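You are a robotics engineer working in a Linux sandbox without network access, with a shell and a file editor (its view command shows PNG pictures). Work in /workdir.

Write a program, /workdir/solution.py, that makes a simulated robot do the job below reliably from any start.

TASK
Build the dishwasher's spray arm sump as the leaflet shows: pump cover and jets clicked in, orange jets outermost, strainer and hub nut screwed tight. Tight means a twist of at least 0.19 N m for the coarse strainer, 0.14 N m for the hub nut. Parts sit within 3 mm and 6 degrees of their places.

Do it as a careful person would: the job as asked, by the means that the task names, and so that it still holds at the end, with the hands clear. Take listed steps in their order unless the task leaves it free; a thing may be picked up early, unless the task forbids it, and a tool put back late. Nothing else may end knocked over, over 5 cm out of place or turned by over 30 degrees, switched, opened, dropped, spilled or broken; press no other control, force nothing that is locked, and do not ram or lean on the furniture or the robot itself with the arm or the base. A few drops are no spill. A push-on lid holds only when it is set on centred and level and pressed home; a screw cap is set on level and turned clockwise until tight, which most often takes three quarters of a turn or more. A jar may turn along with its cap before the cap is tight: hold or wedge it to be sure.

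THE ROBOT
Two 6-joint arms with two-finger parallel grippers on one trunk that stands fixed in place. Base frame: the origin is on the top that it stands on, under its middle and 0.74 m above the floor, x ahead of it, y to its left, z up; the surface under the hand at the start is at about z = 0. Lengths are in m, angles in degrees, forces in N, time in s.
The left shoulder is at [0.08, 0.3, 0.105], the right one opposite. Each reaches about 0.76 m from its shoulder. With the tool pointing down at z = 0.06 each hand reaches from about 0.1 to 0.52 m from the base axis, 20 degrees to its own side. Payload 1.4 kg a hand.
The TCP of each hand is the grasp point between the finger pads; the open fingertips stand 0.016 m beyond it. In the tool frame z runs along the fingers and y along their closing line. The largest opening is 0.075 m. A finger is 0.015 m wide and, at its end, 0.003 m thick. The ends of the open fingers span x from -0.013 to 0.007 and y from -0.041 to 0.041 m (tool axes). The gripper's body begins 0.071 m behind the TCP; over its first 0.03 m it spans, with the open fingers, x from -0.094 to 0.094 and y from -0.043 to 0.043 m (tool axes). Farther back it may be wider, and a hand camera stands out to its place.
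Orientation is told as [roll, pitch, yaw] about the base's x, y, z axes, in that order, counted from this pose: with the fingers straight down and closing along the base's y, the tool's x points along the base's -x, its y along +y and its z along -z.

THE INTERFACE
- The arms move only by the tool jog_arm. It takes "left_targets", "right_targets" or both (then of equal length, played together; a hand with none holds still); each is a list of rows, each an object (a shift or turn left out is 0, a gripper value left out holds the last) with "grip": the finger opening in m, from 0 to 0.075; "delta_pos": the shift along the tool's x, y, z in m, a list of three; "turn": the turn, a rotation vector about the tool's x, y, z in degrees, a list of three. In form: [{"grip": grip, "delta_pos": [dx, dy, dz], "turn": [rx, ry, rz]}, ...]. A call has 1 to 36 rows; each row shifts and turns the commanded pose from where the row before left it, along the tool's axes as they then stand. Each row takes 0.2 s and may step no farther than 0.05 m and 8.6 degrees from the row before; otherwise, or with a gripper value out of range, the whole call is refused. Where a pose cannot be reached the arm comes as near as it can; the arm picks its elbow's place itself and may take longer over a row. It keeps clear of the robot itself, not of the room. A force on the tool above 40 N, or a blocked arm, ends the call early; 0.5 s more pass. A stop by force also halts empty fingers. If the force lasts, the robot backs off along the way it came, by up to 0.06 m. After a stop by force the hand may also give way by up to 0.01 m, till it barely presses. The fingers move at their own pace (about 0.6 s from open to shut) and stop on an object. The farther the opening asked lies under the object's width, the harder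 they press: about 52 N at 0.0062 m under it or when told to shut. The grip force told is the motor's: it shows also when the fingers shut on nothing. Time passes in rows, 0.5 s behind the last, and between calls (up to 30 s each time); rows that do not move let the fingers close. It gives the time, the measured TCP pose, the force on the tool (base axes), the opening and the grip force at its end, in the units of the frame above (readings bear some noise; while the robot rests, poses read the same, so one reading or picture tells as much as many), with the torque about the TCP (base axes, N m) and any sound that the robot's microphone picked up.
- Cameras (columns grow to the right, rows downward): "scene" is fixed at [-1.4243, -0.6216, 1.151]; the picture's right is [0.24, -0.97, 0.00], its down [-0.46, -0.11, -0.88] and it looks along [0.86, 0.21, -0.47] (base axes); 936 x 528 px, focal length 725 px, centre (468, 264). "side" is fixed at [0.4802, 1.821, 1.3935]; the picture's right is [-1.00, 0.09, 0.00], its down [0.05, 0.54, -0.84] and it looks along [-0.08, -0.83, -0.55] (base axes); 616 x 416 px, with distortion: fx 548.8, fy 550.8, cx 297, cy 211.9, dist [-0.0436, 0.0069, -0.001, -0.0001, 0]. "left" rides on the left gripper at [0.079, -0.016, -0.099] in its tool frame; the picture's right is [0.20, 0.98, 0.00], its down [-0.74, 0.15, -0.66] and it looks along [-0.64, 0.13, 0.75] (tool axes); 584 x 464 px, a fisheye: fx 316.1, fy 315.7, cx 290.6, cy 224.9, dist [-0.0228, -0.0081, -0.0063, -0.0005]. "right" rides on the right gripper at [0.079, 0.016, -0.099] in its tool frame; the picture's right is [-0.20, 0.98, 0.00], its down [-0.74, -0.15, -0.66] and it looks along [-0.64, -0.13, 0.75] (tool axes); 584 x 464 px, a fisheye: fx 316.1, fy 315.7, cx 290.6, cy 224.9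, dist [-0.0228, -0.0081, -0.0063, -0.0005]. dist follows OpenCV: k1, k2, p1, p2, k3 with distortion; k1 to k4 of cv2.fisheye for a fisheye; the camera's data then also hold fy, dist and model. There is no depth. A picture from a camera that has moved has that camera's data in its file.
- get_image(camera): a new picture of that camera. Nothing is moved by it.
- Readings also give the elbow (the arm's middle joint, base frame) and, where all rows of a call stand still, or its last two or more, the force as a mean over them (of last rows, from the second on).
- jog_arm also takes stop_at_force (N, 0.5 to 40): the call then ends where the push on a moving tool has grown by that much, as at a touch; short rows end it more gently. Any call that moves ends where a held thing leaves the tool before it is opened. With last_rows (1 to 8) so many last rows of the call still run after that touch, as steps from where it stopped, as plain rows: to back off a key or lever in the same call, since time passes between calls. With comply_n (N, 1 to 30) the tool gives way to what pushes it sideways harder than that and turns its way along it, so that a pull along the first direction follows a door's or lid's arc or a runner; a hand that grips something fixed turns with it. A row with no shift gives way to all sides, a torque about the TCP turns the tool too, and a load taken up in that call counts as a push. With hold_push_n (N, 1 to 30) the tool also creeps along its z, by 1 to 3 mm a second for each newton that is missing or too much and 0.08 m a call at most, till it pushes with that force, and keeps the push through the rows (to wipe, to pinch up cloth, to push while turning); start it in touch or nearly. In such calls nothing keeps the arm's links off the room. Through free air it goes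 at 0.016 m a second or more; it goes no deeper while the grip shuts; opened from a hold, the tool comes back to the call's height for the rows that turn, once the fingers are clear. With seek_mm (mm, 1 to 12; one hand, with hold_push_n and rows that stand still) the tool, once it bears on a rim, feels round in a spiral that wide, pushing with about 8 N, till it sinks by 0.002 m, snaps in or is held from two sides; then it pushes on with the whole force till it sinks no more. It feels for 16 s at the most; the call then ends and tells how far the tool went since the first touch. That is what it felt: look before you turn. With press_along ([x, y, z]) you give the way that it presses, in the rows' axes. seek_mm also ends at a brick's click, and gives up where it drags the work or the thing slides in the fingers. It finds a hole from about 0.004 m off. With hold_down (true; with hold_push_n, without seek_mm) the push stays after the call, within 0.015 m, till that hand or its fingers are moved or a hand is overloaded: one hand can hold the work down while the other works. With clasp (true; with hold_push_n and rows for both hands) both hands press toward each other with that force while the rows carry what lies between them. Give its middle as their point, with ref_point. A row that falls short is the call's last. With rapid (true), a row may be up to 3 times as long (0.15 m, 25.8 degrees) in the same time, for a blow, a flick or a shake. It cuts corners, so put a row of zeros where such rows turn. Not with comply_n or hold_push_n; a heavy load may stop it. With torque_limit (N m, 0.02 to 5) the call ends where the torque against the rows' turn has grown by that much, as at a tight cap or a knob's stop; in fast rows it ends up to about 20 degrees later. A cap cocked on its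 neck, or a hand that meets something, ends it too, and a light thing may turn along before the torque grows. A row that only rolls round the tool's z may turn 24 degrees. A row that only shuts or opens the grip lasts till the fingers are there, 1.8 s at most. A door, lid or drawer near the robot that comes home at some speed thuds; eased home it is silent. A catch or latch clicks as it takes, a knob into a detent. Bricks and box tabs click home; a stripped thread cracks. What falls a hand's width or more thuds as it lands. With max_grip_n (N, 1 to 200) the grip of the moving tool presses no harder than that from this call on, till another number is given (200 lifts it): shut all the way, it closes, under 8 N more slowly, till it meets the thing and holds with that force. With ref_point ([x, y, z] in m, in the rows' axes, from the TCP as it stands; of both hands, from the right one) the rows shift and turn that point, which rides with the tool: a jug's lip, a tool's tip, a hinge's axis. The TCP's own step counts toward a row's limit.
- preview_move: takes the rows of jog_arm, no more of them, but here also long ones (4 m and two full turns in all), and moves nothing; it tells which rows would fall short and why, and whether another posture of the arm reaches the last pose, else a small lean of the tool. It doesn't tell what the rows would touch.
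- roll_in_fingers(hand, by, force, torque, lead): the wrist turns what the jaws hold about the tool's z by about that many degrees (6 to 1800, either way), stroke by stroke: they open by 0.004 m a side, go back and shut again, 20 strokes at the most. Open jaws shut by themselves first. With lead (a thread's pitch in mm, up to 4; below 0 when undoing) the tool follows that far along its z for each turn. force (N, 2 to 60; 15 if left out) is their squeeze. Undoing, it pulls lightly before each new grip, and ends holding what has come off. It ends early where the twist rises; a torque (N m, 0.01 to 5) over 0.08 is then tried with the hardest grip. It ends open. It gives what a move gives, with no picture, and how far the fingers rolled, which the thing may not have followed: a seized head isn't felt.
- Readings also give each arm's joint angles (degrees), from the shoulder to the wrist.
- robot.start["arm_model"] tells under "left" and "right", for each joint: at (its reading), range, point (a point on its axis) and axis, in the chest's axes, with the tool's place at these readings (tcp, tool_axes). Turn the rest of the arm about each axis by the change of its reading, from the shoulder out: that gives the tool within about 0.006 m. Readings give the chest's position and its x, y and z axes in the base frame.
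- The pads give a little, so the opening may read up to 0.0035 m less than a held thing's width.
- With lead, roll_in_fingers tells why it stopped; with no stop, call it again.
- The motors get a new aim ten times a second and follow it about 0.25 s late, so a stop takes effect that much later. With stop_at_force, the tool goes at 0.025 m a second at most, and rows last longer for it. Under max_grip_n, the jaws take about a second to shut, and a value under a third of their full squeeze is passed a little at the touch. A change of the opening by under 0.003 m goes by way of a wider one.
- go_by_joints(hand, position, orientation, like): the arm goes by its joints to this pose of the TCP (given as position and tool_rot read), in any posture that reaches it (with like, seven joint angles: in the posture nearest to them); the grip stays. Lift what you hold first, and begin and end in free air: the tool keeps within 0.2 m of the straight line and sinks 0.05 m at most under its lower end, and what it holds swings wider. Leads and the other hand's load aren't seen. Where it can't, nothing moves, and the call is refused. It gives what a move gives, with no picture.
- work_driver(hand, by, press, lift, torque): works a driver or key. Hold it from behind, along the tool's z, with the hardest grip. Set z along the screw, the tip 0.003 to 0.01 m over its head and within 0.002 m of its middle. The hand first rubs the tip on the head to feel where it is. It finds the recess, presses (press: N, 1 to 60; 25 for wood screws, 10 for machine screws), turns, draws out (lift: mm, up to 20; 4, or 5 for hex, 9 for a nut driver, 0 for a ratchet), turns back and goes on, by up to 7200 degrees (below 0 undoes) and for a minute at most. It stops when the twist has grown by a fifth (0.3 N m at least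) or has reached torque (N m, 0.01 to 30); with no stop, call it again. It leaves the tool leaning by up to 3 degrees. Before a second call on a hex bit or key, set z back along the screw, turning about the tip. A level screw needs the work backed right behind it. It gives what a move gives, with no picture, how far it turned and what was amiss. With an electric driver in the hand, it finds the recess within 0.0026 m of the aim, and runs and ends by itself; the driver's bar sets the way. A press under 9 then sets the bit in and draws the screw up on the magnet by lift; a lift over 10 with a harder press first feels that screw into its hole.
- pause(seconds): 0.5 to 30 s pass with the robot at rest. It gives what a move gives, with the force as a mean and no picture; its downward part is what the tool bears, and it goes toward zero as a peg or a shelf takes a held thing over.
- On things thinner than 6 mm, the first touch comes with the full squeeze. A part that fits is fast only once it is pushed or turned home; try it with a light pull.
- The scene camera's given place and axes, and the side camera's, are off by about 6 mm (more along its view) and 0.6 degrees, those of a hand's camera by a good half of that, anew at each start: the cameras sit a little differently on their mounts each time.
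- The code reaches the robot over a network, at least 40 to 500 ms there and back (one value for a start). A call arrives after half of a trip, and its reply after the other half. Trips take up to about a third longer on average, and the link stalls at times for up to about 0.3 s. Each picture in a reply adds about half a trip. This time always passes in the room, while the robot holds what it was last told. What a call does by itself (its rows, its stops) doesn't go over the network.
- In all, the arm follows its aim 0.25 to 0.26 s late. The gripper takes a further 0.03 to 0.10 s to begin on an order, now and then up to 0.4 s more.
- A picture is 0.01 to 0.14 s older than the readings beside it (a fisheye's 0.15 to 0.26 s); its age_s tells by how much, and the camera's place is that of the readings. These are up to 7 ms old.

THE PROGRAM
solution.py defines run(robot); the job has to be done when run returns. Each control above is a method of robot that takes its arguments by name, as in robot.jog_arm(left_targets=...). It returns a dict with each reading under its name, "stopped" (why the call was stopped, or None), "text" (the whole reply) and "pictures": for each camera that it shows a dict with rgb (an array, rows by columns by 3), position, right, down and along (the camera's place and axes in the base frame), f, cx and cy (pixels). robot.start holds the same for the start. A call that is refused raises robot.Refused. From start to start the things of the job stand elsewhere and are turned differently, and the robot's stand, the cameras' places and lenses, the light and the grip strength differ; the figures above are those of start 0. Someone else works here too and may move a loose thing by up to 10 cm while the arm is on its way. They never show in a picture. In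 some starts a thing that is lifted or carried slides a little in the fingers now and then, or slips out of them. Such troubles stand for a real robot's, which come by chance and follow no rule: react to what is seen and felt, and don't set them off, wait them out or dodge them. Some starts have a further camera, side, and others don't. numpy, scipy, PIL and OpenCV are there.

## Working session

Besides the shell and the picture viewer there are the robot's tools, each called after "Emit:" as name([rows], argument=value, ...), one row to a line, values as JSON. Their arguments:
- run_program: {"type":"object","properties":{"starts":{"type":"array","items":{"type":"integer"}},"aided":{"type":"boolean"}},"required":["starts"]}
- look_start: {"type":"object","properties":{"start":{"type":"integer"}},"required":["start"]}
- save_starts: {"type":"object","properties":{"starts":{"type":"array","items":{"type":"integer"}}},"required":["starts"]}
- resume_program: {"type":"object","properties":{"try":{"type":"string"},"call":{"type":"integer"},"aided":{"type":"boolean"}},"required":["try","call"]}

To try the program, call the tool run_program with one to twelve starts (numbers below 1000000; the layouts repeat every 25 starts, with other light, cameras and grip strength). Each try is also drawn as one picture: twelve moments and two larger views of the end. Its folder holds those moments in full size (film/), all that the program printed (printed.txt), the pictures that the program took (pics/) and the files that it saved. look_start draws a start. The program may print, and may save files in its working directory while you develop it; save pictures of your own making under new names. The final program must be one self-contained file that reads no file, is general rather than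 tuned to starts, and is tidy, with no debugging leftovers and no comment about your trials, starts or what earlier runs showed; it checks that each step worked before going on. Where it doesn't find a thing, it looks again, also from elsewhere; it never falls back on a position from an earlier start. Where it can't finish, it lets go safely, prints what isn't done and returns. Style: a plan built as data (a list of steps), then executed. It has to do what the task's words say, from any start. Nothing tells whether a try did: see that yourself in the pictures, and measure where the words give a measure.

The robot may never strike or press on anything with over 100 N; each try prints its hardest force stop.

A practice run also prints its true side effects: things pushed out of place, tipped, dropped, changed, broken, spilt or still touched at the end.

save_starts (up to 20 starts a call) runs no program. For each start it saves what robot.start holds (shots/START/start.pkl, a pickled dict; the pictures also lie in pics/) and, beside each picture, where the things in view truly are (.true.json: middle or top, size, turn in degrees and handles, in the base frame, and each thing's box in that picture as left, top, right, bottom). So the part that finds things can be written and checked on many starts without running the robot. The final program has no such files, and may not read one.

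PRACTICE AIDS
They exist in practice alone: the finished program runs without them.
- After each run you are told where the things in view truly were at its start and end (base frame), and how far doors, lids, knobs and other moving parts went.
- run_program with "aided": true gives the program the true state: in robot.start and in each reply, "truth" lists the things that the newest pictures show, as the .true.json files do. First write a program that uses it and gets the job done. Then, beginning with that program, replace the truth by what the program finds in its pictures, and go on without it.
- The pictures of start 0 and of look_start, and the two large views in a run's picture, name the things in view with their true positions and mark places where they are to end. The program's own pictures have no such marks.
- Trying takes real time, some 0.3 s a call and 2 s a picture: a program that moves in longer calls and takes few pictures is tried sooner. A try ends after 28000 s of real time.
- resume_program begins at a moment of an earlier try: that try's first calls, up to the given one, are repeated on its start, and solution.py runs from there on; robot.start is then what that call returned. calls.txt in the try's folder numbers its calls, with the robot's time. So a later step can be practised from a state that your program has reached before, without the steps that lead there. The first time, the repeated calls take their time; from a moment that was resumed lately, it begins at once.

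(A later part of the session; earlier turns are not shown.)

```bash
cd /workdir; cat src/f_arm.py
```

```text
from h_room import *  # DEV
from e_chain import *  # DEV
import devlog  # DEV


SLACK = 5


class Trouble(Exception):
    """A step has not worked."""


class Drift:
    """A Kalman filter for how far the hand truly lies from where its motors read it.

    The error is a twist, made up of the arm's mounting and, for each joint, an offset, a wave over
    its travel, a sag, its backlash and a remainder that is forgotten as the joint moves on.
    """

    MOUNTING = [0.008, 0.012, 0.003, *np.radians([0.4, 0.4, 1.5])]
    PER_JOINT = np.radians([1.2, 0.7, 0.7, 0.5, 0.1, 0.22])

    def __init__(self, chain, joints):
        self.chain, self.joints, self.play = chain, joints, np.zeros(6)
        spread = np.append(self.MOUNTING, np.repeat(self.PER_JOINT, 6))
        self.state, self.covariance = np.zeros(len(spread)), np.diag(spread ** 2)
        self.state[-12:-6] = np.radians([-0.12, 0, 0, -0.08, -0.12, -0.08])

    def effects(self, joints, play):
        pose, points, axes = self.chain.posture(joints)
        twists = np.hstack([np.cross(points, axes), axes]).T
        lever = np.cross(points[4] - points, -Z)
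        angles = np.radians(joints)
        terms = (1, np.sin(angles), np.cos(angles), (lever * axes).sum(1) / 0.3, play, 1)
        return np.hstack([np.eye(6)] + [twists * term for term in terms])

    def error(self, joints, play=None):
        return screw(self.effects(joints, self.play if play is None else play) @ self.state)

    def ways(self):
        effects = self.effects(self.joints, self.play)
        floor = freedom(self.chain.pose(self.joints)[:3, 3], 0.0007, 0.15)
        return np.linalg.cholesky(effects @ self.covariance @ effects.T + floor.T @ floor).T

    def moved(self, joints):
        change, self.joints = joints - self.joints, joints
        self.play = np.clip(self.play + change / 0.15, -1, 1)
        kept = np.ones(len(self.state))
        kept[-6:] = np.exp(-(np.abs(change) + 0.3 * np.abs(change).max() + 0.2) / 20)
        self.state *= kept
        self.covariance *= np.outer(kept, kept)
        self.covariance += np.diag(1 - kept ** 2) * self.PER_JOINT[-1] ** 2

    def shaken(self, by):
        """A push may have shifted the board, which all is measured from."""
        self.covariance[:6, :6] += np.diag(np.array([by, by, 0, 0, 0, by]) ** 2)

    def observe(self, error, ways):
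        ways = np.vstack([ways, freedom(self.chain.pose(self.joints)[:3, 3], 0.0003, 0.08)])
        effects = self.effects(self.joints, self.play)
        spread = effects @ self.covariance @ effects.T + ways.T @ ways
        gain = np.linalg.solve(spread, effects @ self.covariance).T
        self.state += gain @ (twist_of(error) - effects @ self.state)
        self.covariance -= gain @ spread @ gain.T
        self.covariance = (self.covariance + self.covariance.T) / 2


class Arm:
    """Moves one arm to true poses, making up for its joints' friction and its readings' error."""

    ROW_SHIFT, ROW_TURN, ROWS = 0.048, 8.4, 36
    GIVE = np.degrees(1 / np.array([80, 80, 80, 10, 10, 10]))

    def __init__(self, robot, side):
        self.robot, self.side = robot, side
        self.chain = Chain(robot.start["arm_model"][side], robot.start["chest position"])
        self.drift = Drift(self.chain, self.chain.home)
        self.snaps, self.cramped = 0, False
        self.read(robot.start)
        self.lost_aim()
        self.friction = np.array([0.45, 1.0, 0.9, 0.9, 0.7, 1.0])
        self.given_mount = inverse(self.chain.pose(self.joints)) @ camera_pose(robot.start["pictures"][side])
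        self.mount = self.given_mount

    # -- what the arm knows about itself

    def read(self, reply):
        self.note(tool_reading(reply, self.side))
        self.opening = reply[self.side + "_gripper_width"]
        self.force = np.array(reply.get(self.side + "_mean force", reply[self.side + "_contact_force"]))
        self.torque = np.array(reply[self.side + "_wrist_torque"])
        self.reply = reply
        self.listen(reply)

    def listen(self, reply):
        """Counts the parts that have snapped in, less those that have popped out again."""
        heard = reply.get("text", "").partition("heard:")[2].partition("\n")[0]
        self.snaps += heard.count("snap") - heard.count("pop")

    def note(self, read_pose):
        self.joints = self.chain.solve(read_pose)
        self.drift.moved(self.joints)
        self.reckon()

    def reckon(self):
        self.pose = self.drift.error(self.joints) @ self.chain.pose(self.joints)

    def correct(self, true_pose, ways):
        self.drift.observe(true_pose @ inverse(self.chain.pose(self.joints)), ways)
        self.reckon()

    def solve(self, goal):
        """The joint readings at which the hand truly is at the goal."""
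        joints = self.chain.solve(goal)
        for _ in range(3):
            joints = self.chain.solve(inverse(self.drift.error(joints)) @ goal)
        return joints

    def points(self, opening=None):
        return hand_points(self.side, round((self.opening if opening is None else opening) / MM))

    def picture(self):
        """A new view in the tool's frame, with the gripper masked."""
        reply = self.robot.get_image(camera=self.side)
        self.truth = reply.get("truth")  # DEV
        view = View(reply["pictures"][self.side])
        self.listen(reply)
        self.note(view.pose @ inverse(self.given_mount))
        view.pose = self.mount
        view.free = view.beside(gripper_pieces(round(self.opening / MM)))
        return view

    def find_mount(self, picture):
        """Finds how the camera sits on the hand, from the fingers' outline."""
        view = View(picture)
        view.pose = self.given_mount
        match = search(view, finger_shape(self.opening), np.eye(4), freedom(view.eye, 0.004, 0.3))
        if match.support > 0.55:
            self.mount = inverse(match.pose) @ self.given_mount
        return match.support > 0.55

    # -- moving

    def send(self, aims, grip=None, rest=0, **options):
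        """Commands a run of joint aims, at least one row for each. Tells if nothing stopped it."""
        rows, pose = [], self.chain.pose(self.aim)
        for aim in aims:
            start, end = pose, self.chain.pose(aim)
            distance, angle = gap(start, end)
            count = int(max(distance / self.ROW_SHIFT, angle / self.ROW_TURN)) + 1
            for index in range(count):
                before, pose = pose, between(start, end, (index + 1) / count)
                step = inverse(before) @ pose
                rows.append({"delta_pos": step[:3, 3].tolist(), "turn": spin_of(step).tolist()})
            self.aim = aim
        rows += [{} for _ in range(rest)]
        if grip is not None:
            rows[0]["grip"] = float(np.clip(grip, 0, OPEN))
        for first in range(0, len(rows), self.ROWS):
            targets = {self.side + "_targets": rows[first:first + self.ROWS]}
            self.read(self.robot.jog_arm(**targets, **options))
            devlog.call(self, options)  # DEV
            self.cramped = "would meet the robot's body" in self.reply["text"]
            if self.reply["stopped"] or self.cramped:
                self.lost_aim()
                return False
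        return True

    def lost_aim(self):
        """After the robot has moved by itself, the command is best taken to be the reading."""
        self.aim, self.way = self.joints.copy(), np.zeros(6)

    def drive(self, targets, grip=None, rest=1, free=True, **options):
        """Leads the joints through targets, each pulled ahead by as much as its friction takes.

        A joint that turns back is pulled by a little less, so that it rather stops short. In free
        air, where a joint comes to rest tells how far ahead of it the command truly is.
        """
        first, edge = self.joints, self.aim - self.joints
        aims, anchor, aim, way = [], first, self.aim, self.way
        for joints in self.chain.clip(targets):
            moving = np.abs(joints - anchor) > 0.05
            way, anchor = np.where(moving, np.sign(joints - anchor), way), np.where(moving, joints, anchor)
            aim = np.where(moving, joints + way * self.friction * np.where(way == self.way, 1, 0.75), aim)
            aims.append(aim)
        turned, self.way = way * self.way < 0, way
        if not self.send(aims, grip, rest, **options):
            return False
        if free and not self.strained():
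            moved, lag, led = self.joints - first, self.aim - self.joints, anchor != first
            taken = (lag - edge) * way / 2
            learn = turned & ((moved * way > 0.04) | (taken > self.friction)) & (np.abs(anchor - first).max() < 15)
            self.friction = np.clip(self.friction + 0.3 * (taken - self.friction) * learn, 0.2, 1.6)
            strayed = ~led & (np.abs(moved) > 0.2)
            self.way = np.where(strayed, np.sign(moved), way)
            lag = np.where(led | strayed, self.way * (self.friction - 0.15 * (np.abs(moved) < 0.04)), lag)
            self.aim = self.joints + np.clip(lag, -self.friction, self.friction)
        return True

    def strained(self):
        """Tells if the force is more than the joints' friction can account for."""
        return np.linalg.norm(self.force) > 16

    def follow(self, poses, **options):
        targets = self.chain.clip(np.array([self.solve(pose) for pose in poses]))
        for joints, pose in zip(targets, poses):
            if gap(self.drift.error(joints) @ self.chain.pose(joints), pose)[0] > 0.025:
                raise Trouble("the arm cannot reach that far")
        return self.drive(targets, **options)

    def miss(self, goal, point, within):
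        """How far a point of the hand and its turn are from the goal, in shares of what may be."""
        error = np.append(carry(goal, point) - carry(self.pose, point), spin_of(goal @ inverse(self.pose)))
        return error / np.repeat(within, (2, 1, 2, 1))

    def nudge(self, goal, point, within, **options):
        """A short move by the few joints that are surest to get a point of the hand to the goal."""
        _, points, axes = self.chain.posture(self.joints)
        shifts = np.cross(axes, carry(self.pose, point) - points) * np.radians(1)
        effects = np.hstack([shifts, axes]) / np.repeat(within, (2, 1, 2, 1))
        miss, choices = self.miss(goal, point, within), []
        for used in np.array(list(product((0, 1), repeat=6))[1:]):
            slopes = effects * used[:, None]
            change = np.linalg.solve(slopes @ slopes.T + 0.01 * np.eye(6), slopes @ miss)
            doubt = self.friction * np.where(change * self.way > 0, 0.12, 0.4)
            cost = ((miss - change @ slopes) ** 2).sum() + ((slopes * doubt[:, None]) ** 2).sum()
            spare = self.chain.within(self.joints + change)
            if spare > 1.5:
                choices.append((cost + max(0, 8 - spare) ** 2 / 4, change))
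        _, change = min(choices, key=lambda choice: choice[0], default=(0, np.zeros(6)))
        count = int(np.linalg.norm(change @ shifts) / 0.002) + 1
        return self.drive(np.linspace(self.joints, self.joints + change, count + 1)[1:], **options)

    def lean_on(self, point, force):
        """Pulls each joint as far past its aim as a force through this point bends it."""
        _, points, axes = self.chain.posture(self.joints)
        bent = (np.cross(point - points, force) * axes).sum(1) * self.GIVE
        return self.send(np.linspace(self.aim, self.aim + bent, 7)[1:], rest=2)

    def ease(self, keep=0):
        """Takes the aim back toward where the joints stand, so that the hand presses on nothing.
        It may keep a share of the pull that friction takes, to be sure not to pull the other way."""
        lag = np.clip(self.aim - self.joints, -keep * self.friction, keep * self.friction)
        self.send(np.linspace(self.aim, self.joints + lag, 3)[1:])
        self.way = np.zeros(6)

    def grip(self, opening, force=200):
        self.send([], opening, rest=1, max_grip_n=force)

    def ladder(self, pose, top=0.3):
        """Poses a centimetre apart straight above this one, leaning or edging outward where they must."""
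        tip, outward = carry(pose, Z * TIP), heading(self.chain.solve(pose)[0])
        leaning = np.array([turn_about(tip, np.cross(outward, Z) * lean) @ pose for lean in range(0, 70, 2)])
        rungs, wanted = [pose], min(SLACK, self.chain.slack(pose))
        for _ in np.arange(0.01, top - tip[2], 0.01):
            for edge in (0, 0.005, 0.01, 0.016):
                higher = shifted(leaning, Z * 0.01 + outward * edge)
                fits = self.chain.slack(higher) >= wanted
                if fits.any():
                    break
            else:
                break
            leaning = higher[fits.argmax():]
            rungs.append(leaning[0])
        return np.array(rungs)

    def sweep(self, start, end, step, turn):
        """The poses after the start when all joints go evenly to the end. By the wall the arm
        swings away before it stretches."""
        stations, joints = [self.chain.solve(start), self.chain.solve(end)], []
        room = self.chain.off_wall(self.chain.posture(np.linspace(*stations, 9))[1])
        if room.min() < min(0.01, room[0], room[-1]):
            nearer, farther = sorted(stations, key=lambda station: station[0])
            stations.insert(1, np.append(farther[0], nearer[1:]))
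        for first, last in zip(stations, stations[1:]):
            poses = self.chain.pose(np.linspace(first, last, 9))
            distance, angle = np.max([gap(*pair) for pair in zip(poses, poses[1:])], axis=0) * 8
            joints += [*np.linspace(first, last, int(max(distance / step, angle / turn)) + 2)[1:]]
        return self.chain.pose(np.array(joints))

    def overhead(self, joints):
        """The way straight up and then across to a posture high above all things."""
        up = self.ladder(self.pose, 0.23)
        return [*up[:0:-3][::-1], *self.sweep(up[-1], self.chain.pose(np.array(joints, float)), 0.04, 7)]

    def route(self, goal, room, points):
        """A way up, across and down to the goal that keeps the points clear, or None.
        It has some headroom if it can, and is no higher than that takes."""
        ladders = [self.ladder(self.pose), self.ladder(goal)]
        tips = [carry(ladder, Z[None] * TIP)[:, 0, 2] for ladder in ladders]
        margins = (0.03, 20), (0.015, 20), (0, 20), (0, 13), (0, 6)
        for (headroom, wanted), height in product(margins, np.arange(0, 0.31, 0.01)):
            def clear(poses):
                return room.clearance(shifted(poses, -Z * headroom), points).min() >= wanted

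            up, down = (ladder[:np.searchsorted(tip, height) + 1] for ladder, tip in zip(ladders, tips))
            if clear(np.array([up[-1], down[-1]])) and clear(self.sweep(up[-1], down[-1], 0.012, 3)):
                across = self.sweep(up[-1], down[-1], 0.035, 7)
                return [*up[:0:-3][::-1], up[-1], *across, down[-1], *down[:-1:2][::-1]]
        return None


def straight(start, goal, step):
    distance, angle = gap(start, goal)
    count = int(max(distance / step, angle / 6)) + 1
    return [between(start, goal, (index + 1) / count) for index in range(count)]
```

```bash
cd /workdir; cat src/e_chain.py src/h_room.py src/l_hand.py
```

```text
from d_matching import *  # DEV


# ---------------------------------------------------------------- kinematics

JOINTS = [0, 1, 3, 4, 5, 6]
FINGERS_DOWN = np.diag([-1.0, 1, -1])
WALL = -0.73
BULGES = np.array([(87, 17, -109, 60), (-44, 0, -140, 90), *product((-10, -65), (-35, 35), [-75], [76])]) * MM


def tool_reading(reply, side):
    turn = Rotation.from_euler("xyz", reply[side + "_tool_rot"], degrees=True)
    return frame(reply[side + "_position"], turn.as_matrix() @ FINGERS_DOWN)


class Chain:
    """An arm's six joints in degrees: facing, shoulder, elbow and the wrist's pitch, side, roll."""

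    def __init__(self, model, chest):
        points = np.array(model["point"])[JOINTS] + chest
        axes = unit(np.array(model["axis"])[JOINTS])
        tool_axes = Rotation.from_matrix(np.array(model["tool_axes"]).T).as_matrix()
        tool = frame(np.add(model["tcp"], chest), tool_axes)
        points[4] = points[5] + axes[5] * ((points[4] - points[5]) @ axes[5])
        self.base, self.wrist = points[0] * [1, 1, 0], carry(inverse(tool), points[4])
        self.shoulder = np.array([np.hypot(*(points[1] - points[0])[:2]), points[1, 2]])
        self.links = np.linalg.norm(np.diff(points[1:5], axis=0), axis=1)
        self.home = self.solve(tool)
        sense = np.sign((self.posture(self.home)[2] * axes).sum(1))
        travel = np.array(model["range"])[JOINTS].T - np.array(model["at"])[JOINTS]
        self.low, self.high = np.sort(self.home + sense * travel, axis=0)
        self.low[2] = max(self.low[2], 8)

    def posture(self, joints):
        """The tool's pose, and a point on each joint's axis with its direction."""
        facing, side, roll = joints[..., 0], joints[..., 4], joints[..., 5]
        slopes = np.cumsum(joints[..., 1:4], axis=-1)
        out, across = heading(facing), heading(facing + 90)
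        point = self.base + out * self.shoulder[0] + Z * self.shoulder[1]
        points = [self.base + 0 * out, point]
        for length, slope in zip(self.links, np.radians(np.moveaxis(slopes, -1, 0))[..., None]):
            points.append(points[-1] + length * (out * np.sin(slope) + Z * np.cos(slope)))
        pitched = about(2, facing) @ about(1, slopes[..., 2] - 180)
        rotation = pitched @ about(0, side) @ about(2, roll) @ FINGERS_DOWN
        axes = [Z + 0 * out, across, across, across, pitched[..., 0], -rotation[..., 2]]
        pose = frame(points[-1] - rotation @ self.wrist, rotation)
        return pose, np.stack([*points, points[-1]], axis=-2), np.stack(axes, axis=-2)

    def pose(self, joints):
        return self.posture(joints)[0]

    def solve(self, pose):
        """The joints for a pose, whatever their limits."""
        wrist = pose[..., :3, :3] @ self.wrist + pose[..., :3, 3] - self.base
        facing = bearing(wrist)
        turn = about(2, -facing) @ pose[..., :3, :3] @ FINGERS_DOWN
        pitch = np.arctan2(turn[..., 0, 2], turn[..., 2, 2])
        side = -np.arcsin(np.clip(turn[..., 1, 2], -1, 1))
        roll = np.arctan2(turn[..., 1, 0], turn[..., 1, 1])
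        upper, fore, last = self.links
        out = np.hypot(wrist[..., 0], wrist[..., 1]) + last * np.sin(pitch) - self.shoulder[0]
        up = wrist[..., 2] + last * np.cos(pitch) - self.shoulder[1]
        cosine = (out ** 2 + up ** 2 - upper ** 2 - fore ** 2) / (2 * upper * fore)
        bend = np.arccos(np.clip(cosine, -1, 1))
        slope = np.arctan2(out, up) - np.arctan2(fore * np.sin(bend), upper + fore * np.cos(bend))
        rest = np.degrees([slope, bend, pitch + np.pi - slope - bend, side, roll])
        return np.stack([facing, *rest], axis=-1)

    def within(self, joints):
        """How many degrees these joints stay within their limits."""
        return np.minimum(joints - self.low, self.high - joints).min(-1)

    def clip(self, joints):
        """The joints held within their limits. An arm that is too short still points at its goal."""
        bend = np.maximum(self.low[2] + 1.5 - joints[..., 2:3], 0)
        return np.clip(joints + bend * [0, -0.5, 1, -0.5, 0, 0], self.low + 1.5, self.high - 1.5)

    def off_wall(self, points):
        """How far the wrist keeps from the wall at the table's right end."""
        return points[..., 3:5, 1].min(-1) - 0.055 - WALL

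    def off_itself(self, pose, points):
        """How far the hand's bulges keep from the upper arm and the base, beyond their own room."""
        bulges, upper = carry(pose, BULGES[:, :3]) - points[..., 1:2, :], np.diff(points[..., 1:3, :], axis=-2)
        along = np.clip((bulges * upper).sum(-1, keepdims=True) / self.links[0] ** 2, -0.2, 1)
        return np.minimum((np.linalg.norm(bulges - along * upper, axis=-1) - BULGES[:, 3]).min(-1),
                          np.linalg.norm((points[..., 4, :] - self.base)[..., :2], axis=-1) - 0.12)

    def slack(self, pose):
        """How many degrees a pose stays from the joints' limits and a stretched elbow; 2 mm from the
        wall or the arm itself count as one."""
        joints = self.solve(pose)
        pose, points, _ = self.posture(joints)
        room = np.minimum(self.off_wall(points), self.off_itself(pose, points))
        return np.min([self.within(joints), joints[..., 2] / 2.5 - 1, room / 0.002], axis=0)
from c_gripper import *  # DEV


# ---------------------------------------------------------------- keeping clear

class Room:
    """A height map of all that stands on the table. What is clear here is clear straight up, too."""

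    CORNER, SIZE = np.array([-0.15, -0.85]), (1400, 900)
    MARGINS = np.array([0, 2, 4, 6, 9, 13, 20])

    def __init__(self, solids):
        top = np.zeros(self.SIZE, np.uint8)
        pieces = [carry(pose, piece) for shape, pose in solids for piece in shape.pieces()]
        for piece in sorted(pieces, key=lambda points: points[:, 2].max()):
            hull = cv2.convexHull(np.rint((piece[:, :2] - self.CORNER) / MM).astype(np.int32))
            cv2.fillConvexPoly(top, hull, int(np.clip(round(piece[:, 2].max() / MM), 0, 255)))
        self.levels = []
        for margin in range(self.MARGINS[-1] + 1):
            if margin in self.MARGINS:
                self.levels.append(top.ravel())
            top = cv2.dilate(top, cv2.getStructuringElement(margin % 2, (3, 3)))

    def cells(self, points):
        cell = np.clip(np.rint((points[..., :2] - self.CORNER) / MM), 0, np.flip(self.SIZE) - 1)
        return (cell[..., 1] * self.SIZE[1] + cell[..., 0]).astype(int)

    def height(self, points):
        return self.levels[0][self.cells(points)] * MM

    def clearance(self, poses, points):
        """For each pose, how many mm its points keep clear sideways, and half of that downward."""
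        points = carry(poses, points)
        cells, heights = self.cells(points), np.minimum(points[..., 2] / MM, 254)
        kept, left = np.full(len(poses), -1), np.arange(len(poses))
        for margin, level in zip(self.MARGINS, self.levels):
            left = left[(heights[left] >= level[cells[left]] + margin / 2).all(1)]
            kept[left] = margin
        return kept
from k_bench import *  # DEV


# ---------------------------------------------------------------- handling parts

BACK = frame(-Z * 0.03)
STROKE, RUN_UP, WRIST_FRICTION = -180, 4, 0.13


class Hand:
    """Rates grasps, and picks up, carries, pushes, turns and lets go of parts."""

    def __init__(self, arm, bench):
        self.arm, self.bench = arm, bench
        self.grasped, self.misses = None, []

    # -- what the hand can do

    def rate(self, tools, pinch, room, rise=0):
        """How well the hand fits at each of these poses; minus infinity where it does not."""
        _, first, copies = np.unique(np.rint(tools.reshape(-1, 16) * 1e4).astype(int), axis=0,
                                     return_index=True, return_inverse=True)
        poses = tools.reshape(-1, 4, 4)[first]
        slack = np.min([self.arm.chain.slack(each)
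                        for each in (poses, poses @ BACK, shifted(poses, Z * rise))], axis=0)
        fits = (slack > pinch.slack) & (poses[:, 2, 2] < -0.3)
        poses, opened, shut = poses[fits], self.arm.points(pinch.opening), self.arm.points(pinch.width)
        ends = [points[points[:, 2] > TIP - 0.012] for points in (opened, shut)]
        tips = room.clearance(poses, np.vstack(ends))
        body = np.minimum(room.clearance(poses, opened[opened[:, 2] <= TIP - 0.012]),
                          room.clearance(poses @ BACK, opened))
        ease = np.minimum(body, 13) + np.minimum(tips, 6) + np.interp(slack[fits], (0, SLACK, 14), (-16, 2.5, 7))
        upright = -poses[:, 2, 2] - np.abs(poses[:, 2, 1])
        score = np.full(len(fits), -np.inf)
        for miss in self.misses:
            near = np.linalg.norm(poses[:, :3, 3] - miss[:3, 3], axis=1) < 0.025
            ease -= 20 * (near & ((poses[:, :3, :3] * miss[:3, :3]).sum((1, 2)) > 2.8))
        score[fits] = np.where((tips >= 0) & (body >= 2), np.maximum(20 + ease + 12 * upright, 1), -np.inf)
        return score[copies.ravel()].reshape(tools.shape[:-2])

    def stroke(self, tools, pinch, room, pivot, degrees):
        """By how many of so many degrees the hand can turn about an upright axis from each pose."""
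        count = int(np.ceil(abs(degrees) / 15))
        turns = np.array([turn_about(pivot, Z * angle) for angle in np.linspace(0, degrees, count + 1)[1:]])
        fits = np.isfinite(self.rate(turns[:, None] @ tools, pinch, room))
        return np.cumprod(fits, axis=0).sum(0) * abs(degrees) / count

    # -- moving

    def go(self, poses, **options):
        done = self.arm.follow(poses, **options)
        self.check_grip()
        if not done:
            raise Trouble("the arm was stopped: " + (self.arm.reply["stopped"] or "it would meet itself"))

    def move(self, goal, step=0.01, **options):
        self.go(straight(self.arm.pose, goal, step), **options)

    def check_grip(self):
        bench, thing = self.bench, self.bench.held
        if thing and self.arm.opening < bench.pinch.width - 0.006:
            bench.held = None
            raise Trouble(f"the {thing.kind.name} has left the fingers")

    def settle(self, goal, point, within):
        """Creeps to a goal near by, till the readings put a point of the hand there, or nearly."""
        for attempt in range(8):
            miss = self.arm.miss(goal, point, within)
            say('  miss', miss * np.repeat(within, (2, 1, 2, 1)) * [1000, 1000, 1000, 1, 1, 1], 'way', self.arm.way, 'fr', self.arm.friction * 10)  # DEV
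            if np.abs(miss).max() < 1.15 ** attempt:
                return True
            self.arm.nudge(goal, point, within)
            self.check_grip()
            if self.arm.strained():
                self.arm.ease()
                return False
        return False

    def travel(self, goal, opening=None):
        arm, bench = self.arm, self.bench
        points = arm.points(opening)
        if bench.held:
            points = np.vstack([points, carry(bench.hold, np.vstack(bench.held.kind.pieces))])
        path = arm.route(goal, bench.room(), points)
        if path is None:
            raise Trouble("there is no clear way for the hand")
        self.go(path, grip=opening)

    # -- handling

    def see(self, thing, view, shift, yaw):
        if not self.bench.sight(thing, view, shift, yaw):
            raise Trouble(f"the {thing.kind.name} is not where it was")

    def grasp(self, thing, pinch, tool, rung=6):
        """Goes to a part, looks where it is by now, and shuts the jaws on it.
        A grasp that fails is shunned afterwards."""
        arm, bench = self.arm, self.bench
        say('grasp', thing.kind.name, 'width', pinch.width * 1000, 'tool z', (thing.pose @ tool)[:3, 2] * 100, 'joints', arm.chain.solve(thing.pose @ tool))  # DEV
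        self.misses.append(thing.pose @ tool)
        ladder = arm.ladder(thing.pose @ tool @ BACK)
        self.travel(ladder[min(len(ladder) - 1, rung)], pinch.opening)
        view = bench.look(thing)
        bench.check_unmoved(view, thing)
        self.see(thing, view, 0.004, 4)
        if rung:
            self.move(thing.pose @ tool @ frame(-Z * 0.022), 0.015)
            self.see(thing, bench.look(thing), 0.002, 2)
        self.settle(thing.pose @ tool @ frame(-Z * 0.018), Z * TIP, (0.002, 0.006, 3, 4))
        self.move(thing.pose @ tool @ frame(-Z * 0.004), 0.005)
        self.shut(thing, pinch, tool)
        self.misses.pop()

    def shut(self, thing, pinch, tool):
        """Brings the fingers round a part and shuts them."""
        arm, bench = self.arm, self.bench
        for _ in range(2):
            bench.sight(thing, bench.look(thing), 0.001, 1, 0.0005)
            if self.settle(thing.pose @ tool, Z * TIP, (0.0015, 0.0012, 2, 3)):
                break
            self.move(arm.pose @ frame(-Z * 0.008), 0.004, free=False)
            self.settle(thing.pose @ tool @ frame(-Z * 0.01), Z * TIP, (0.0015, 0.003, 2, 3))
        else:
            raise Trouble(f"the fingers do not get round the {thing.kind.name}")
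        arm.grip(0, thing.kind.squeeze)
        if not -0.005 < arm.opening - pinch.width < 0.003:
            arm.grip(pinch.opening)
            raise Trouble(f"the jaws have not shut on the {thing.kind.name}")
        self.grasped = thing.pose
        bench.take(thing, pinch, tool[:3, 1])

    def pick(self, thing, pinch, tool):
        self.grasp(thing, pinch, tool)
        thing.placed = False
        self.move(shifted(self.arm.pose, Z * 0.015), 0.006, free=False)
        self.bench.look()

    def lay(self, pose, wary=True):
        """Sets the held part down on the table or the board."""
        arm, bench = self.arm, self.bench
        self.travel(shifted(pose, Z * 0.03) @ inverse(bench.hold))
        if wary:
            bench.check_unmoved(bench.look())
        self.move(shifted(pose, Z * 0.008) @ inverse(bench.hold), 0.006)
        bench.look()
        for height in (0.004, -0.001):
            arm.nudge(shifted(pose, Z * height) @ inverse(bench.hold), bench.hold[:3, 3], (0.004, 0.001, 2, 6),
                      free=height > 0)
        self.let_go()

    def seek(self, force):
        """Feels round for the hole under the held part, and presses the part into it."""
        arm = self.arm
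        down = -arm.pose[2, :3]
        if arm.send([], rest=10, hold_push_n=force, press_along=down.tolist(), seek_mm=3):
            arm.lost_aim()
            if arm.follow(straight(arm.pose, shifted(arm.pose, -Z * 0.005), 0.002), free=False, stop_at_force=1):
                arm.aim = arm.solve(shifted(arm.pose, -Z * 0.012))
        self.check_grip()

    def orbit(self, pivot, degrees, step=5, sink=0):
        """The poses of the hand as it turns about an upright axis."""
        start = shifted(self.arm.pose, -Z * sink)
        return [turn_about(pivot, Z * angle) @ start
                for angle in np.linspace(0, degrees, int(abs(degrees) / step) + 2)]

    def twist(self, pivot, degrees, torque):
        """Screws the held part on by up to so many degrees. Tells if it has come tight.

        The hand turns fast while the thread runs free, and else creeps. The part is tight when the
        twist beyond the wrist's friction is well over the torque, or stays over it as the hand goes on.
        """
        arm, path = self.arm, self.orbit(pivot, degrees, 2, 0.003)
        done = straining = 0
        while done < len(path) - 1:
            ahead = 2 if straining == 0 else 1
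            self.go(path[done + 1:done + ahead + 1], free=False, rest=2)
            done += ahead
            twist = arm.torque[2] - WRIST_FRICTION
            say('   TW cmd', bearing(path[min(done, len(path) - 1)][:3, 1]), 'got', bearing(arm.pose[:3, 1]), 'Tz', float(arm.torque[2]), 'w', arm.opening * 1000)  # DEV
            straining = straining + 1 if twist > 0.8 * torque else 0
            if twist > 2.2 * torque or (straining > 20 and twist > 1.3 * torque):
                return True
            if not straining and done < len(path) - 1:
                if arm.follow(path[:done:-2][::-1], free=False, torque_limit=0.2):
                    done = len(path)
                else:
                    done = int(np.argmin([gap(arm.pose, pose)[1] for pose in path]))
                self.check_grip()
                say('  TW stroke', degrees, 'Tz', float(arm.torque[2]), 'left', gap(arm.pose, path[-1])[1], 'z', (arm.pose @ self.bench.hold)[2, 3] * 1000)  # DEV
        return False

    def release(self):
        arm, bench = self.arm, self.bench
        bench.held.pose, bench.held = arm.pose @ bench.hold, None
        arm.drift.shaken(0.001)
        arm.ease(0.8)
        arm.grip(bench.pinch.opening)

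    def let_go(self):
        """Opens the jaws and draws them back, as far as the joints allow."""
        self.release()
        start, *path = self.arm.pose, *straight(self.arm.pose, self.arm.pose @ BACK, 0.008)
        self.go([start] + [pose for pose in path if self.arm.chain.within(self.arm.solve(pose)) > 0])

    def push(self, thing, tool, degrees):
        """Swings a thing round its upright axis, by a touch of the fingertips from the side."""
        arm, bench, run_up = self.arm, self.bench, RUN_UP * np.sign(degrees)

        def tool_at(angle):
            return turn_about(thing.middle, Z * angle) @ thing.pose @ tool

        self.travel(arm.ladder(tool_at(-run_up))[:3][-1], POKE.opening)
        bench.sight(thing, bench.look(), 0.001, 1)
        self.move(tool_at(-run_up), 0.005)
        self.settle(tool_at(-run_up), Z * TIP, (0.002, 0.002, 3, 4))
        self.go([tool_at(angle) for angle in np.linspace(-run_up, degrees, int(abs(degrees) / 2) + 5)[1:]])
        self.settle(tool_at(degrees), Z * TIP, (0.002, 0.003, 3, 4))
        self.move(tool_at(degrees - run_up), 0.004)

    def wind_back(self, pivot, degrees, pinch, tool):
        """Takes a fresh hold of a round part, so many degrees back from where the hand has turned it."""
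        thing = self.bench.held
        self.release()
        thing.stand(pivot, bearing(self.grasped[:3, 0]))
        end = thing.pose @ tool
        self.go([turn_about(pivot, Z * angle) @ end for angle in np.linspace(degrees, 0, int(abs(degrees) / 7) + 2)])
        self.shut(thing, pinch, tool)
```

```bash
cd /workdir; cat src/m_choosing.py src/i_kinds.py
```

```text
from l_hand import *  # DEV


# ---------------------------------------------------------------- choosing grasps

def both_ends(here, there):
    return np.minimum(here, there) + (here + there) / 4


class Planner:
    """Chooses how to hold a part, so that it can be taken from where it lies to where it goes."""

    def __init__(self, hand):
        self.hand, self.bench = hand, hand.bench

    def seats(self, step):
        turns = about(2, np.array(step.yaws))
        seats = [self.bench.one(kind).pose @ frame(np.array(at) * MM, turns) for kind, at in step.seat.items()]
        return frame(np.mean(seats, axis=0)[:, :3, 3], seats[0][:, :3, :3])

    def rate_seats(self, step, tools, pinch, room):
        """For each yaw of the seat and each of these grasps, how well the part can be set in."""
        seats = self.seats(step)
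        free = room.clearance(shifted(seats, Z * step.gates[0] * MM), np.vstack(step.kind.pieces)) >= 9
        score = np.full((len(seats), len(tools)), -np.inf)
        score[free] = self.hand.rate(shifted(seats[free], Z * step.rest * MM)[:, None] @ tools, pinch, room, step.rise)
        return score

    def grasps(self, thing, room):
        """For each of its pinches, the grasps by which a part can be picked up, with their ratings."""
        if thing is self.bench.held:
            yield self.bench.pinch, inverse(self.bench.hold)[None], np.array([60])
            return
        for wide in thing.kind.pinches:
            for pinch in (wide, wide.narrow()):
                here = self.hand.rate(thing.pose @ pinch.tools, pinch, room, 0.015)
                if (here > 0).any():
                    yield pinch, pinch.tools[here > 0], np.maximum(here[here > 0] - pinch.cost, 1)
                if (here > 0).mean() > 0.05:
                    break

    def best_grasp(self, thing, step):
        """The pinch and the hand's pose on the part that suit both ends of its way, or None."""
        room, options = self.bench.room(thing), []
        for pinch, tools, here in self.grasps(thing, room):
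            there = self.rate_seats(step, tools, pinch, room).max(0)
            score = both_ends(here, there)
            options.append((score.max(), pinch, tools[score.argmax()]))
            say('  option', pinch.width * 1000, len(tools), (there > 0).sum(), here[score.argmax()], there[score.argmax()])  # DEV
        score, *grasp = max(options, key=lambda option: option[0], default=(0,))
        return grasp if score > 0 else None

    def free_spots(self, room):
        """A few level places within easy reach that lie far from all things and from each other."""
        heights = room.height(GRID)
        away = GRID - self.hand.arm.chain.base
        level = (cv2.dilate(heights, None) == cv2.erode(heights, None)) & (heights < (BOARD + 1) * MM)
        space = cv2.distanceTransform(level.astype(np.uint8), cv2.DIST_L2, 5) * CELL
        space *= (np.abs(np.linalg.norm(away, axis=-1) - 0.32) < 0.12) & (np.abs(bearing(away) - 10) < 60)
        for _ in range(4):
            cell = np.unravel_index(space.argmax(), space.shape)
            if space[cell] > 0.035:
                yield GRID[cell] + Z * heights[cell]
            space[np.linalg.norm(GRID - GRID[cell], axis=-1) < 0.09] = 0

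    def best_lay(self, thing, step):
        """How to set a part down anew: whether it can then be taken to its seat, the pose to set
        it down in, and the grasp for that."""
        kind, room, options = thing.kind, self.bench.room(thing), []
        grasps, toward = list(self.grasps(thing, room)), about(2, np.array(ALL_ROUND))
        onward = [(pinch, pinch.tools[pinch.yaw % 180 == 0]) for pinch in kind.pinches if pinch.all_round]
        onward = [(pinch, tools[self.rate_seats(step, tools, pinch, room).max(0) > 0]) for pinch, tools in onward]
        for spot, tilt in product(self.free_spots(room), {sign * lay for lay in kind.lays for sign in (-1, 1)}):
            stands = kind.stands and abs(tilt) < 60
            settled = 0 if stands else np.sign(tilt) * min(kind.tilts, key=lambda rest: abs(rest - 90))
            lying = kind.resting(spot, toward @ about(1, settled))
            helps = np.full(len(lying), stands)
            for pinch, tools in () if stands else onward:
                helps |= (self.hand.rate(lying[:, None] @ tools, pinch, room, 0.015) > 35).any(1)
            worth = 100 * helps + 60 * stands - 0.4 * abs(tilt - settled) - 0.1 * abs(settled)
            for pinch, tools, here in grasps:
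                square = about(2, 90 - bearing(tools[:, :3, 0 if pinch.endwise else 1]))
                poses = kind.resting(spot, (toward @ about(1, tilt))[:, None] @ square)
                clear = room.clearance(shifted(poses[:, 0], Z * 0.008), np.vstack(kind.pieces)) >= 9
                score = both_ends(here, self.hand.rate(poses @ tools, pinch, room, 0.015))
                score = np.where(clear[:, None], score + worth[:, None], -np.inf)
                turn, grasp = np.unravel_index(score.argmax(), score.shape)
                options.append((score.max(), helps[turn], poses[turn, grasp], (pinch, tools[grasp])))
        score, *lay = max(options, key=lambda option: option[0], default=(0,))
        if score <= 0:
            raise Trouble(f"the {kind.name} cannot be taken hold of where it lies")
        say('  lay', score, lay[0], carry(lay[1], kind.middle) * 1000, 'axis', lay[1][:3, 2] * 100)  # DEV
        return lay

    def best_stroke(self, thing, pivot, degrees):
        """The grasp from which a seated part can be turned by the most of so many degrees."""
        room, options = self.bench.room(thing), []
        for pinch in thing.kind.pinches[:2]:
            score = self.hand.rate(thing.pose @ pinch.tools, pinch, room)
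            tools, score = pinch.tools[score > 0], score[score > 0]
            if len(tools):
                reach = self.hand.stroke(thing.pose @ tools, pinch, room, pivot, degrees)
                best = (reach + score).argmax()
                options.append((reach[best] + score[best], reach[best], pinch, tools[best]))
        _, reach, *grasp = max(options, key=lambda option: option[0], default=(0, 0))
        if not reach:
            raise Trouble(f"the hand has no room to turn the {thing.kind.name}")
        return reach * np.sign(degrees), grasp

    def best_push(self, thing, degrees):
        """Where the fingertips touch the spray arm's side, to swing it by the most of so many degrees."""
        hand, pivot, sense = self.hand, thing.middle, np.sign(degrees)
        points = carry(POKE.tools, hand.arm.points(POKE.opening))
        beside = np.where(points[..., 2] < thing.kind.height, sense * points[..., 1], -1).max(1)
        tools = shifted(POKE.tools, -Y * sense * (beside[:, None] + ARM_SIDE * MM))
        tools = np.vstack([tools, turn_about(np.zeros(3), Z * 180) @ tools])
        starts = turn_about(pivot, -Z * sense * RUN_UP) @ thing.pose @ tools
        score = hand.rate(starts, POKE, self.bench.room(), 0.02)
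        tools, score = tools[score > 0], score[score > 0]
        if len(tools):
            reach = hand.stroke(thing.pose @ tools, POKE, self.bench.room(thing, *self.bench.jets()), pivot, degrees)
            best = np.argmax((reach + score) * (reach > 0))
            if reach[best]:
                return tools[best], reach[best] * sense
        raise Trouble(f"the hand has no room to push the {thing.kind.name}")
from g_parts import *  # DEV
from f_arm import *  # DEV


# ---------------------------------------------------------------- kinds of things, and the plan

ALL_ROUND, ANY_LEAN = range(0, 360, 15), range(-180, 180, 5)


class Pinch:
    """A place to hold a part by, in mm: the point between the pads, the width there, and how far the
    fingertips pass it. The yaws and leans of the hand are those that the part's own body allows.
    The cost tells how much it is shunned. An endwise pinch shuts along the axis of a lying part."""

    def __init__(self, centre, width, depth, yaws=ALL_ROUND, leans=ANY_LEAN, cost=0, endwise=False):
        self.centre, self.width, self.cost = np.array(centre) * MM, width * MM, cost
        self.opening, self.slack = min(OPEN, 1.15 * self.width + 0.011), SLACK
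        self.all_round, self.endwise = yaws is ALL_ROUND, endwise
        self.yaw, lean = np.array(list(product(yaws, leans))).T
        turns = about(0, 90 * endwise) @ about(2, self.yaw) @ FINGERS_DOWN @ about(1, -lean)
        self.tools = frame(self.centre, turns) @ frame(Z * (depth * MM - TIP))

    def narrow(self):
        """The same pinch for a tight spot: the jaws open less, and the arm comes nearer its limits."""
        twin = copy(self)
        twin.opening, twin.slack, twin.cost = self.width + 0.007, SLACK / 2, self.cost + 12
        return twin


@dataclass(eq=False)
class Kind:
    """Seen from above it is a patch of paint, of such half sizes and so high. It may come to rest
    at any of its tilts, and may be set down at any of its lays. The period is the turn about its
    own axis after which it looks the same, 0 if it is round. A snug thing, once placed, has no play."""
    name: str
    shape: Shape
    patch: tuple = ()
    pinches: tuple = ()
    squeeze: float = 30
    tilts: tuple = (0,)
    lays: tuple = (0,)
    period: float = 0
    snug: bool = False

    def __post_init__(self):
        self.pieces = [np.vstack([piece, filled(piece, 0.012)]) for piece in self.shape.pieces()
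                       if self.pinches]
        corners = np.vstack(self.shape.pieces())
        self.corners, self.height = corners, corners[:, 2].max()
        self.middle, self.stands = Z * self.height / 2, 0 in self.lays

    def resting(self, spot, turns):
        """The poses, so turned, in which its middle is above the spot and it reaches down to it."""
        drop = ((self.corners - self.middle) @ turns[..., 2, :, None]).min(-2)
        return frame(spot - turns @ self.middle - Z * drop, turns)


@dataclass(eq=False)
class Thing:
    kind: Kind
    pose: np.ndarray
    placed: bool = False

    @property
    def solid(self):
        return self.kind.shape, self.pose

    @property
    def middle(self):
        return carry(self.pose, self.kind.middle)

    def stand(self, axis, yaw):
        """Takes it to stand upright on an upright axis, as high as it was."""
        foot = np.append(axis[:2], self.middle[2]) - self.kind.middle
        self.pose = frame(foot, about(2, yaw))


TUB = Kind("tub", tub_shape(), (GREY, (80, 125), 55), period=360, snug=True)
JIG, BEHIND = Kind("board", board_shape(), snug=True), Kind("back", behind_board_shape())
CUP = Kind("cup", cup_shape(), (GREY, (26,), 85))
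BOTTLE = Kind("bottle", bottle_shape(), (BLACK, (12,), 108))
VALVE = Kind("check valve", valve_shape(), (RED, (10,), 20), [Pinch((0, 0, 22), 19.3, 3)], 20,
             (0, 90), (50, 70, 90), snug=True)
IMPELLER = Kind("impeller", impeller_shape(), (GREEN, (17,), 10), [
    Pinch((0, 0, 19.5), 14, 3, leans=range(-55, 96, 5)),
    Pinch((0, 0, 2), 34.5, 3, cost=8)], 20, (0, 35, 115, 180), (0, 15, 30, 45, 55, 115), snug=True)
COVER = Kind("pump cover", cover_shape(), (WHITE, (28,), 22), [Pinch((0, 0, 16), 55.2, 6)], 40,
             (0, 90, 180), (0, 20, 90, 105), snug=True)
SCREEN = Kind("steel screen", screen_shape(), (GREY, (119, 74), 8), [
    Pinch((13.2, -30.3, 16), 50, 6, (90, 270), range(-35, 41, 5)),
    Pinch((13.2, -30.3, 16), 10, 6, (0, 180), range(-35, 41, 5))], 200, period=360)
FILTER = Kind("fine filter", filter_shape(), (YELLOW, (29,), 55), [Pinch((0, 0, 55), 56.1, 4)], 45,
              (0, 90, 180), (0, 15, 90, 105))
STRAINER = Kind("coarse strainer", strainer_shape(), (BLACK, (28,), 35), [
    Pinch((0, 0, 54), 11.2, 5, (0, 180), range(-45, 66, 5)),
    Pinch((0, 0, 54), 41.2, 5, (90, 270), range(-45, 66, 5)),
    Pinch((0, 0, 41.7), 55.4, 5),
    Pinch((0, 0, 30), 60.1, 6, (0, 180), cost=10, endwise=True)], 40, (0, 84), (0, 12, 84), 180)
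WASHER = Kind("thrust washer", washer_shape(), (WHITE, (16,), 8), [Pinch((0, 0, 2), 32.2, 3)], 20)
SPRAY_ARM = Kind("spray arm", spray_arm_shape(), (WHITE, (148, 18), 14), [
    Pinch((x, 0, 10.5), width, 4, (0, 180), range(-40, 46, 5), abs(x) / 6)
    for x, width in ((0, 44.2), (-72, 37.4), (72, 37.4), (-112, 33), (112, 33))], 200, period=180)
POKE = Pinch((112, 0, 3), 0, 0, leans=range(-45, 46, 5))
NUT = Kind("hub nut", nut_shape(), (BLACK, (17,), 15), [Pinch((0, 0, 12), 32.2, 4)], 40,
           (0, 90, 180), (0, 20, 90, 105, 118))
BLUE_JET, ORANGE_JET = (Kind(name, jet_shape(paint), (paint, (8,), 21), [Pinch((0, 0, 17), 15.4, 3)], 40,
                             (0, 90), (50, 70, 90))
                        for name, paint in (("blue jet", BLUE), ("orange jet", ORANGE)))


@dataclass(eq=False)
class Step:
    """What is done with a part, and where its foot belongs, in mm in the frames of the things that
    it goes into. Heights are over that seat: at the gates the hand stops and looks, at the entry
    the part meets its hole, which has so much play, at the rest it is let go, and under the depth
    it counts as in. The touch helps it past a rim, and the push clicks it home, both in N."""
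    action: str
    kind: Kind
    seat: dict
    gates: tuple = ()
    entry: float = 0
    play: float = 1
    depth: float = 2.5
    yaws: tuple = ALL_ROUND
    rest: float = 0
    touch: float = 6
    push: float = 0
    torque: float = 0

    def __str__(self):
        return f"{self.action} the {self.kind.name}"

    @property
    def rise(self):
        return (self.gates[1] - self.rest) * MM

    def admits(self, off):
        """Tells if a part that is so many mm off its seat has gone in."""
        return np.hypot(*off[:2]) < 2.2 * self.play + 1 and -8 < off[2] < self.depth


def jet_steps(kind, hole):
    """A pair of jets, for which the spray arm must first lie about in line."""
    return [Step("align", SPRAY_ARM, HUB, yaws=(90,), play=7)] + [
        Step("click", kind, {SPRAY_ARM: (x, 0, 8.2)}, (32, 15), 8, 0.8, push=15) for x in (-hole, hole)]


HUB = {TUB: (*POST, SHOULDER + 5)}
PLAN = [
    Step("insert", VALVE, {TUB: (*VALVE_SEAT, 30.5)}, (38, 20), 13, 2),
    Step("insert", IMPELLER, {TUB: (*PUMP, 26)}, (38, 20), 14),
    Step("click", COVER, {TUB: (*PUMP, 29)}, (44, 16), 7.5, push=18),
    Step("insert", SCREEN, {TUB: (0, 0, 68.7)}, (98, 52, 26), 6.5, 1.5, 3, yaws=(-90,)),
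    Step("insert", FILTER, {TUB: (*WELL, 26), SCREEN: (-74, -10, -42.7)}, (72, 54), 46, 1.5, touch=4),
    Step("screw", STRAINER, {FILTER: (0, 0, 22)}, (64, 47), 40, 2, 14, rest=6, touch=5, torque=0.19),
    Step("insert", WASHER, {TUB: (*POST, SHOULDER + 1)}, (56, 40), 33, depth=7, rest=4),
    Step("insert", SPRAY_ARM, HUB, (52, 36), 29),
    Step("screw", NUT, {TUB: (*POST, 132)}, (36, 20), 12.8, depth=14, rest=12.3, torque=0.14),
    *jet_steps(BLUE_JET, JET_HOLES[0]),
    *jet_steps(BLUE_JET, JET_HOLES[1]),
    *jet_steps(ORANGE_JET, JET_HOLES[2]),
    Step("align", SPRAY_ARM, HUB, yaws=(90,), play=2.5),
]
```

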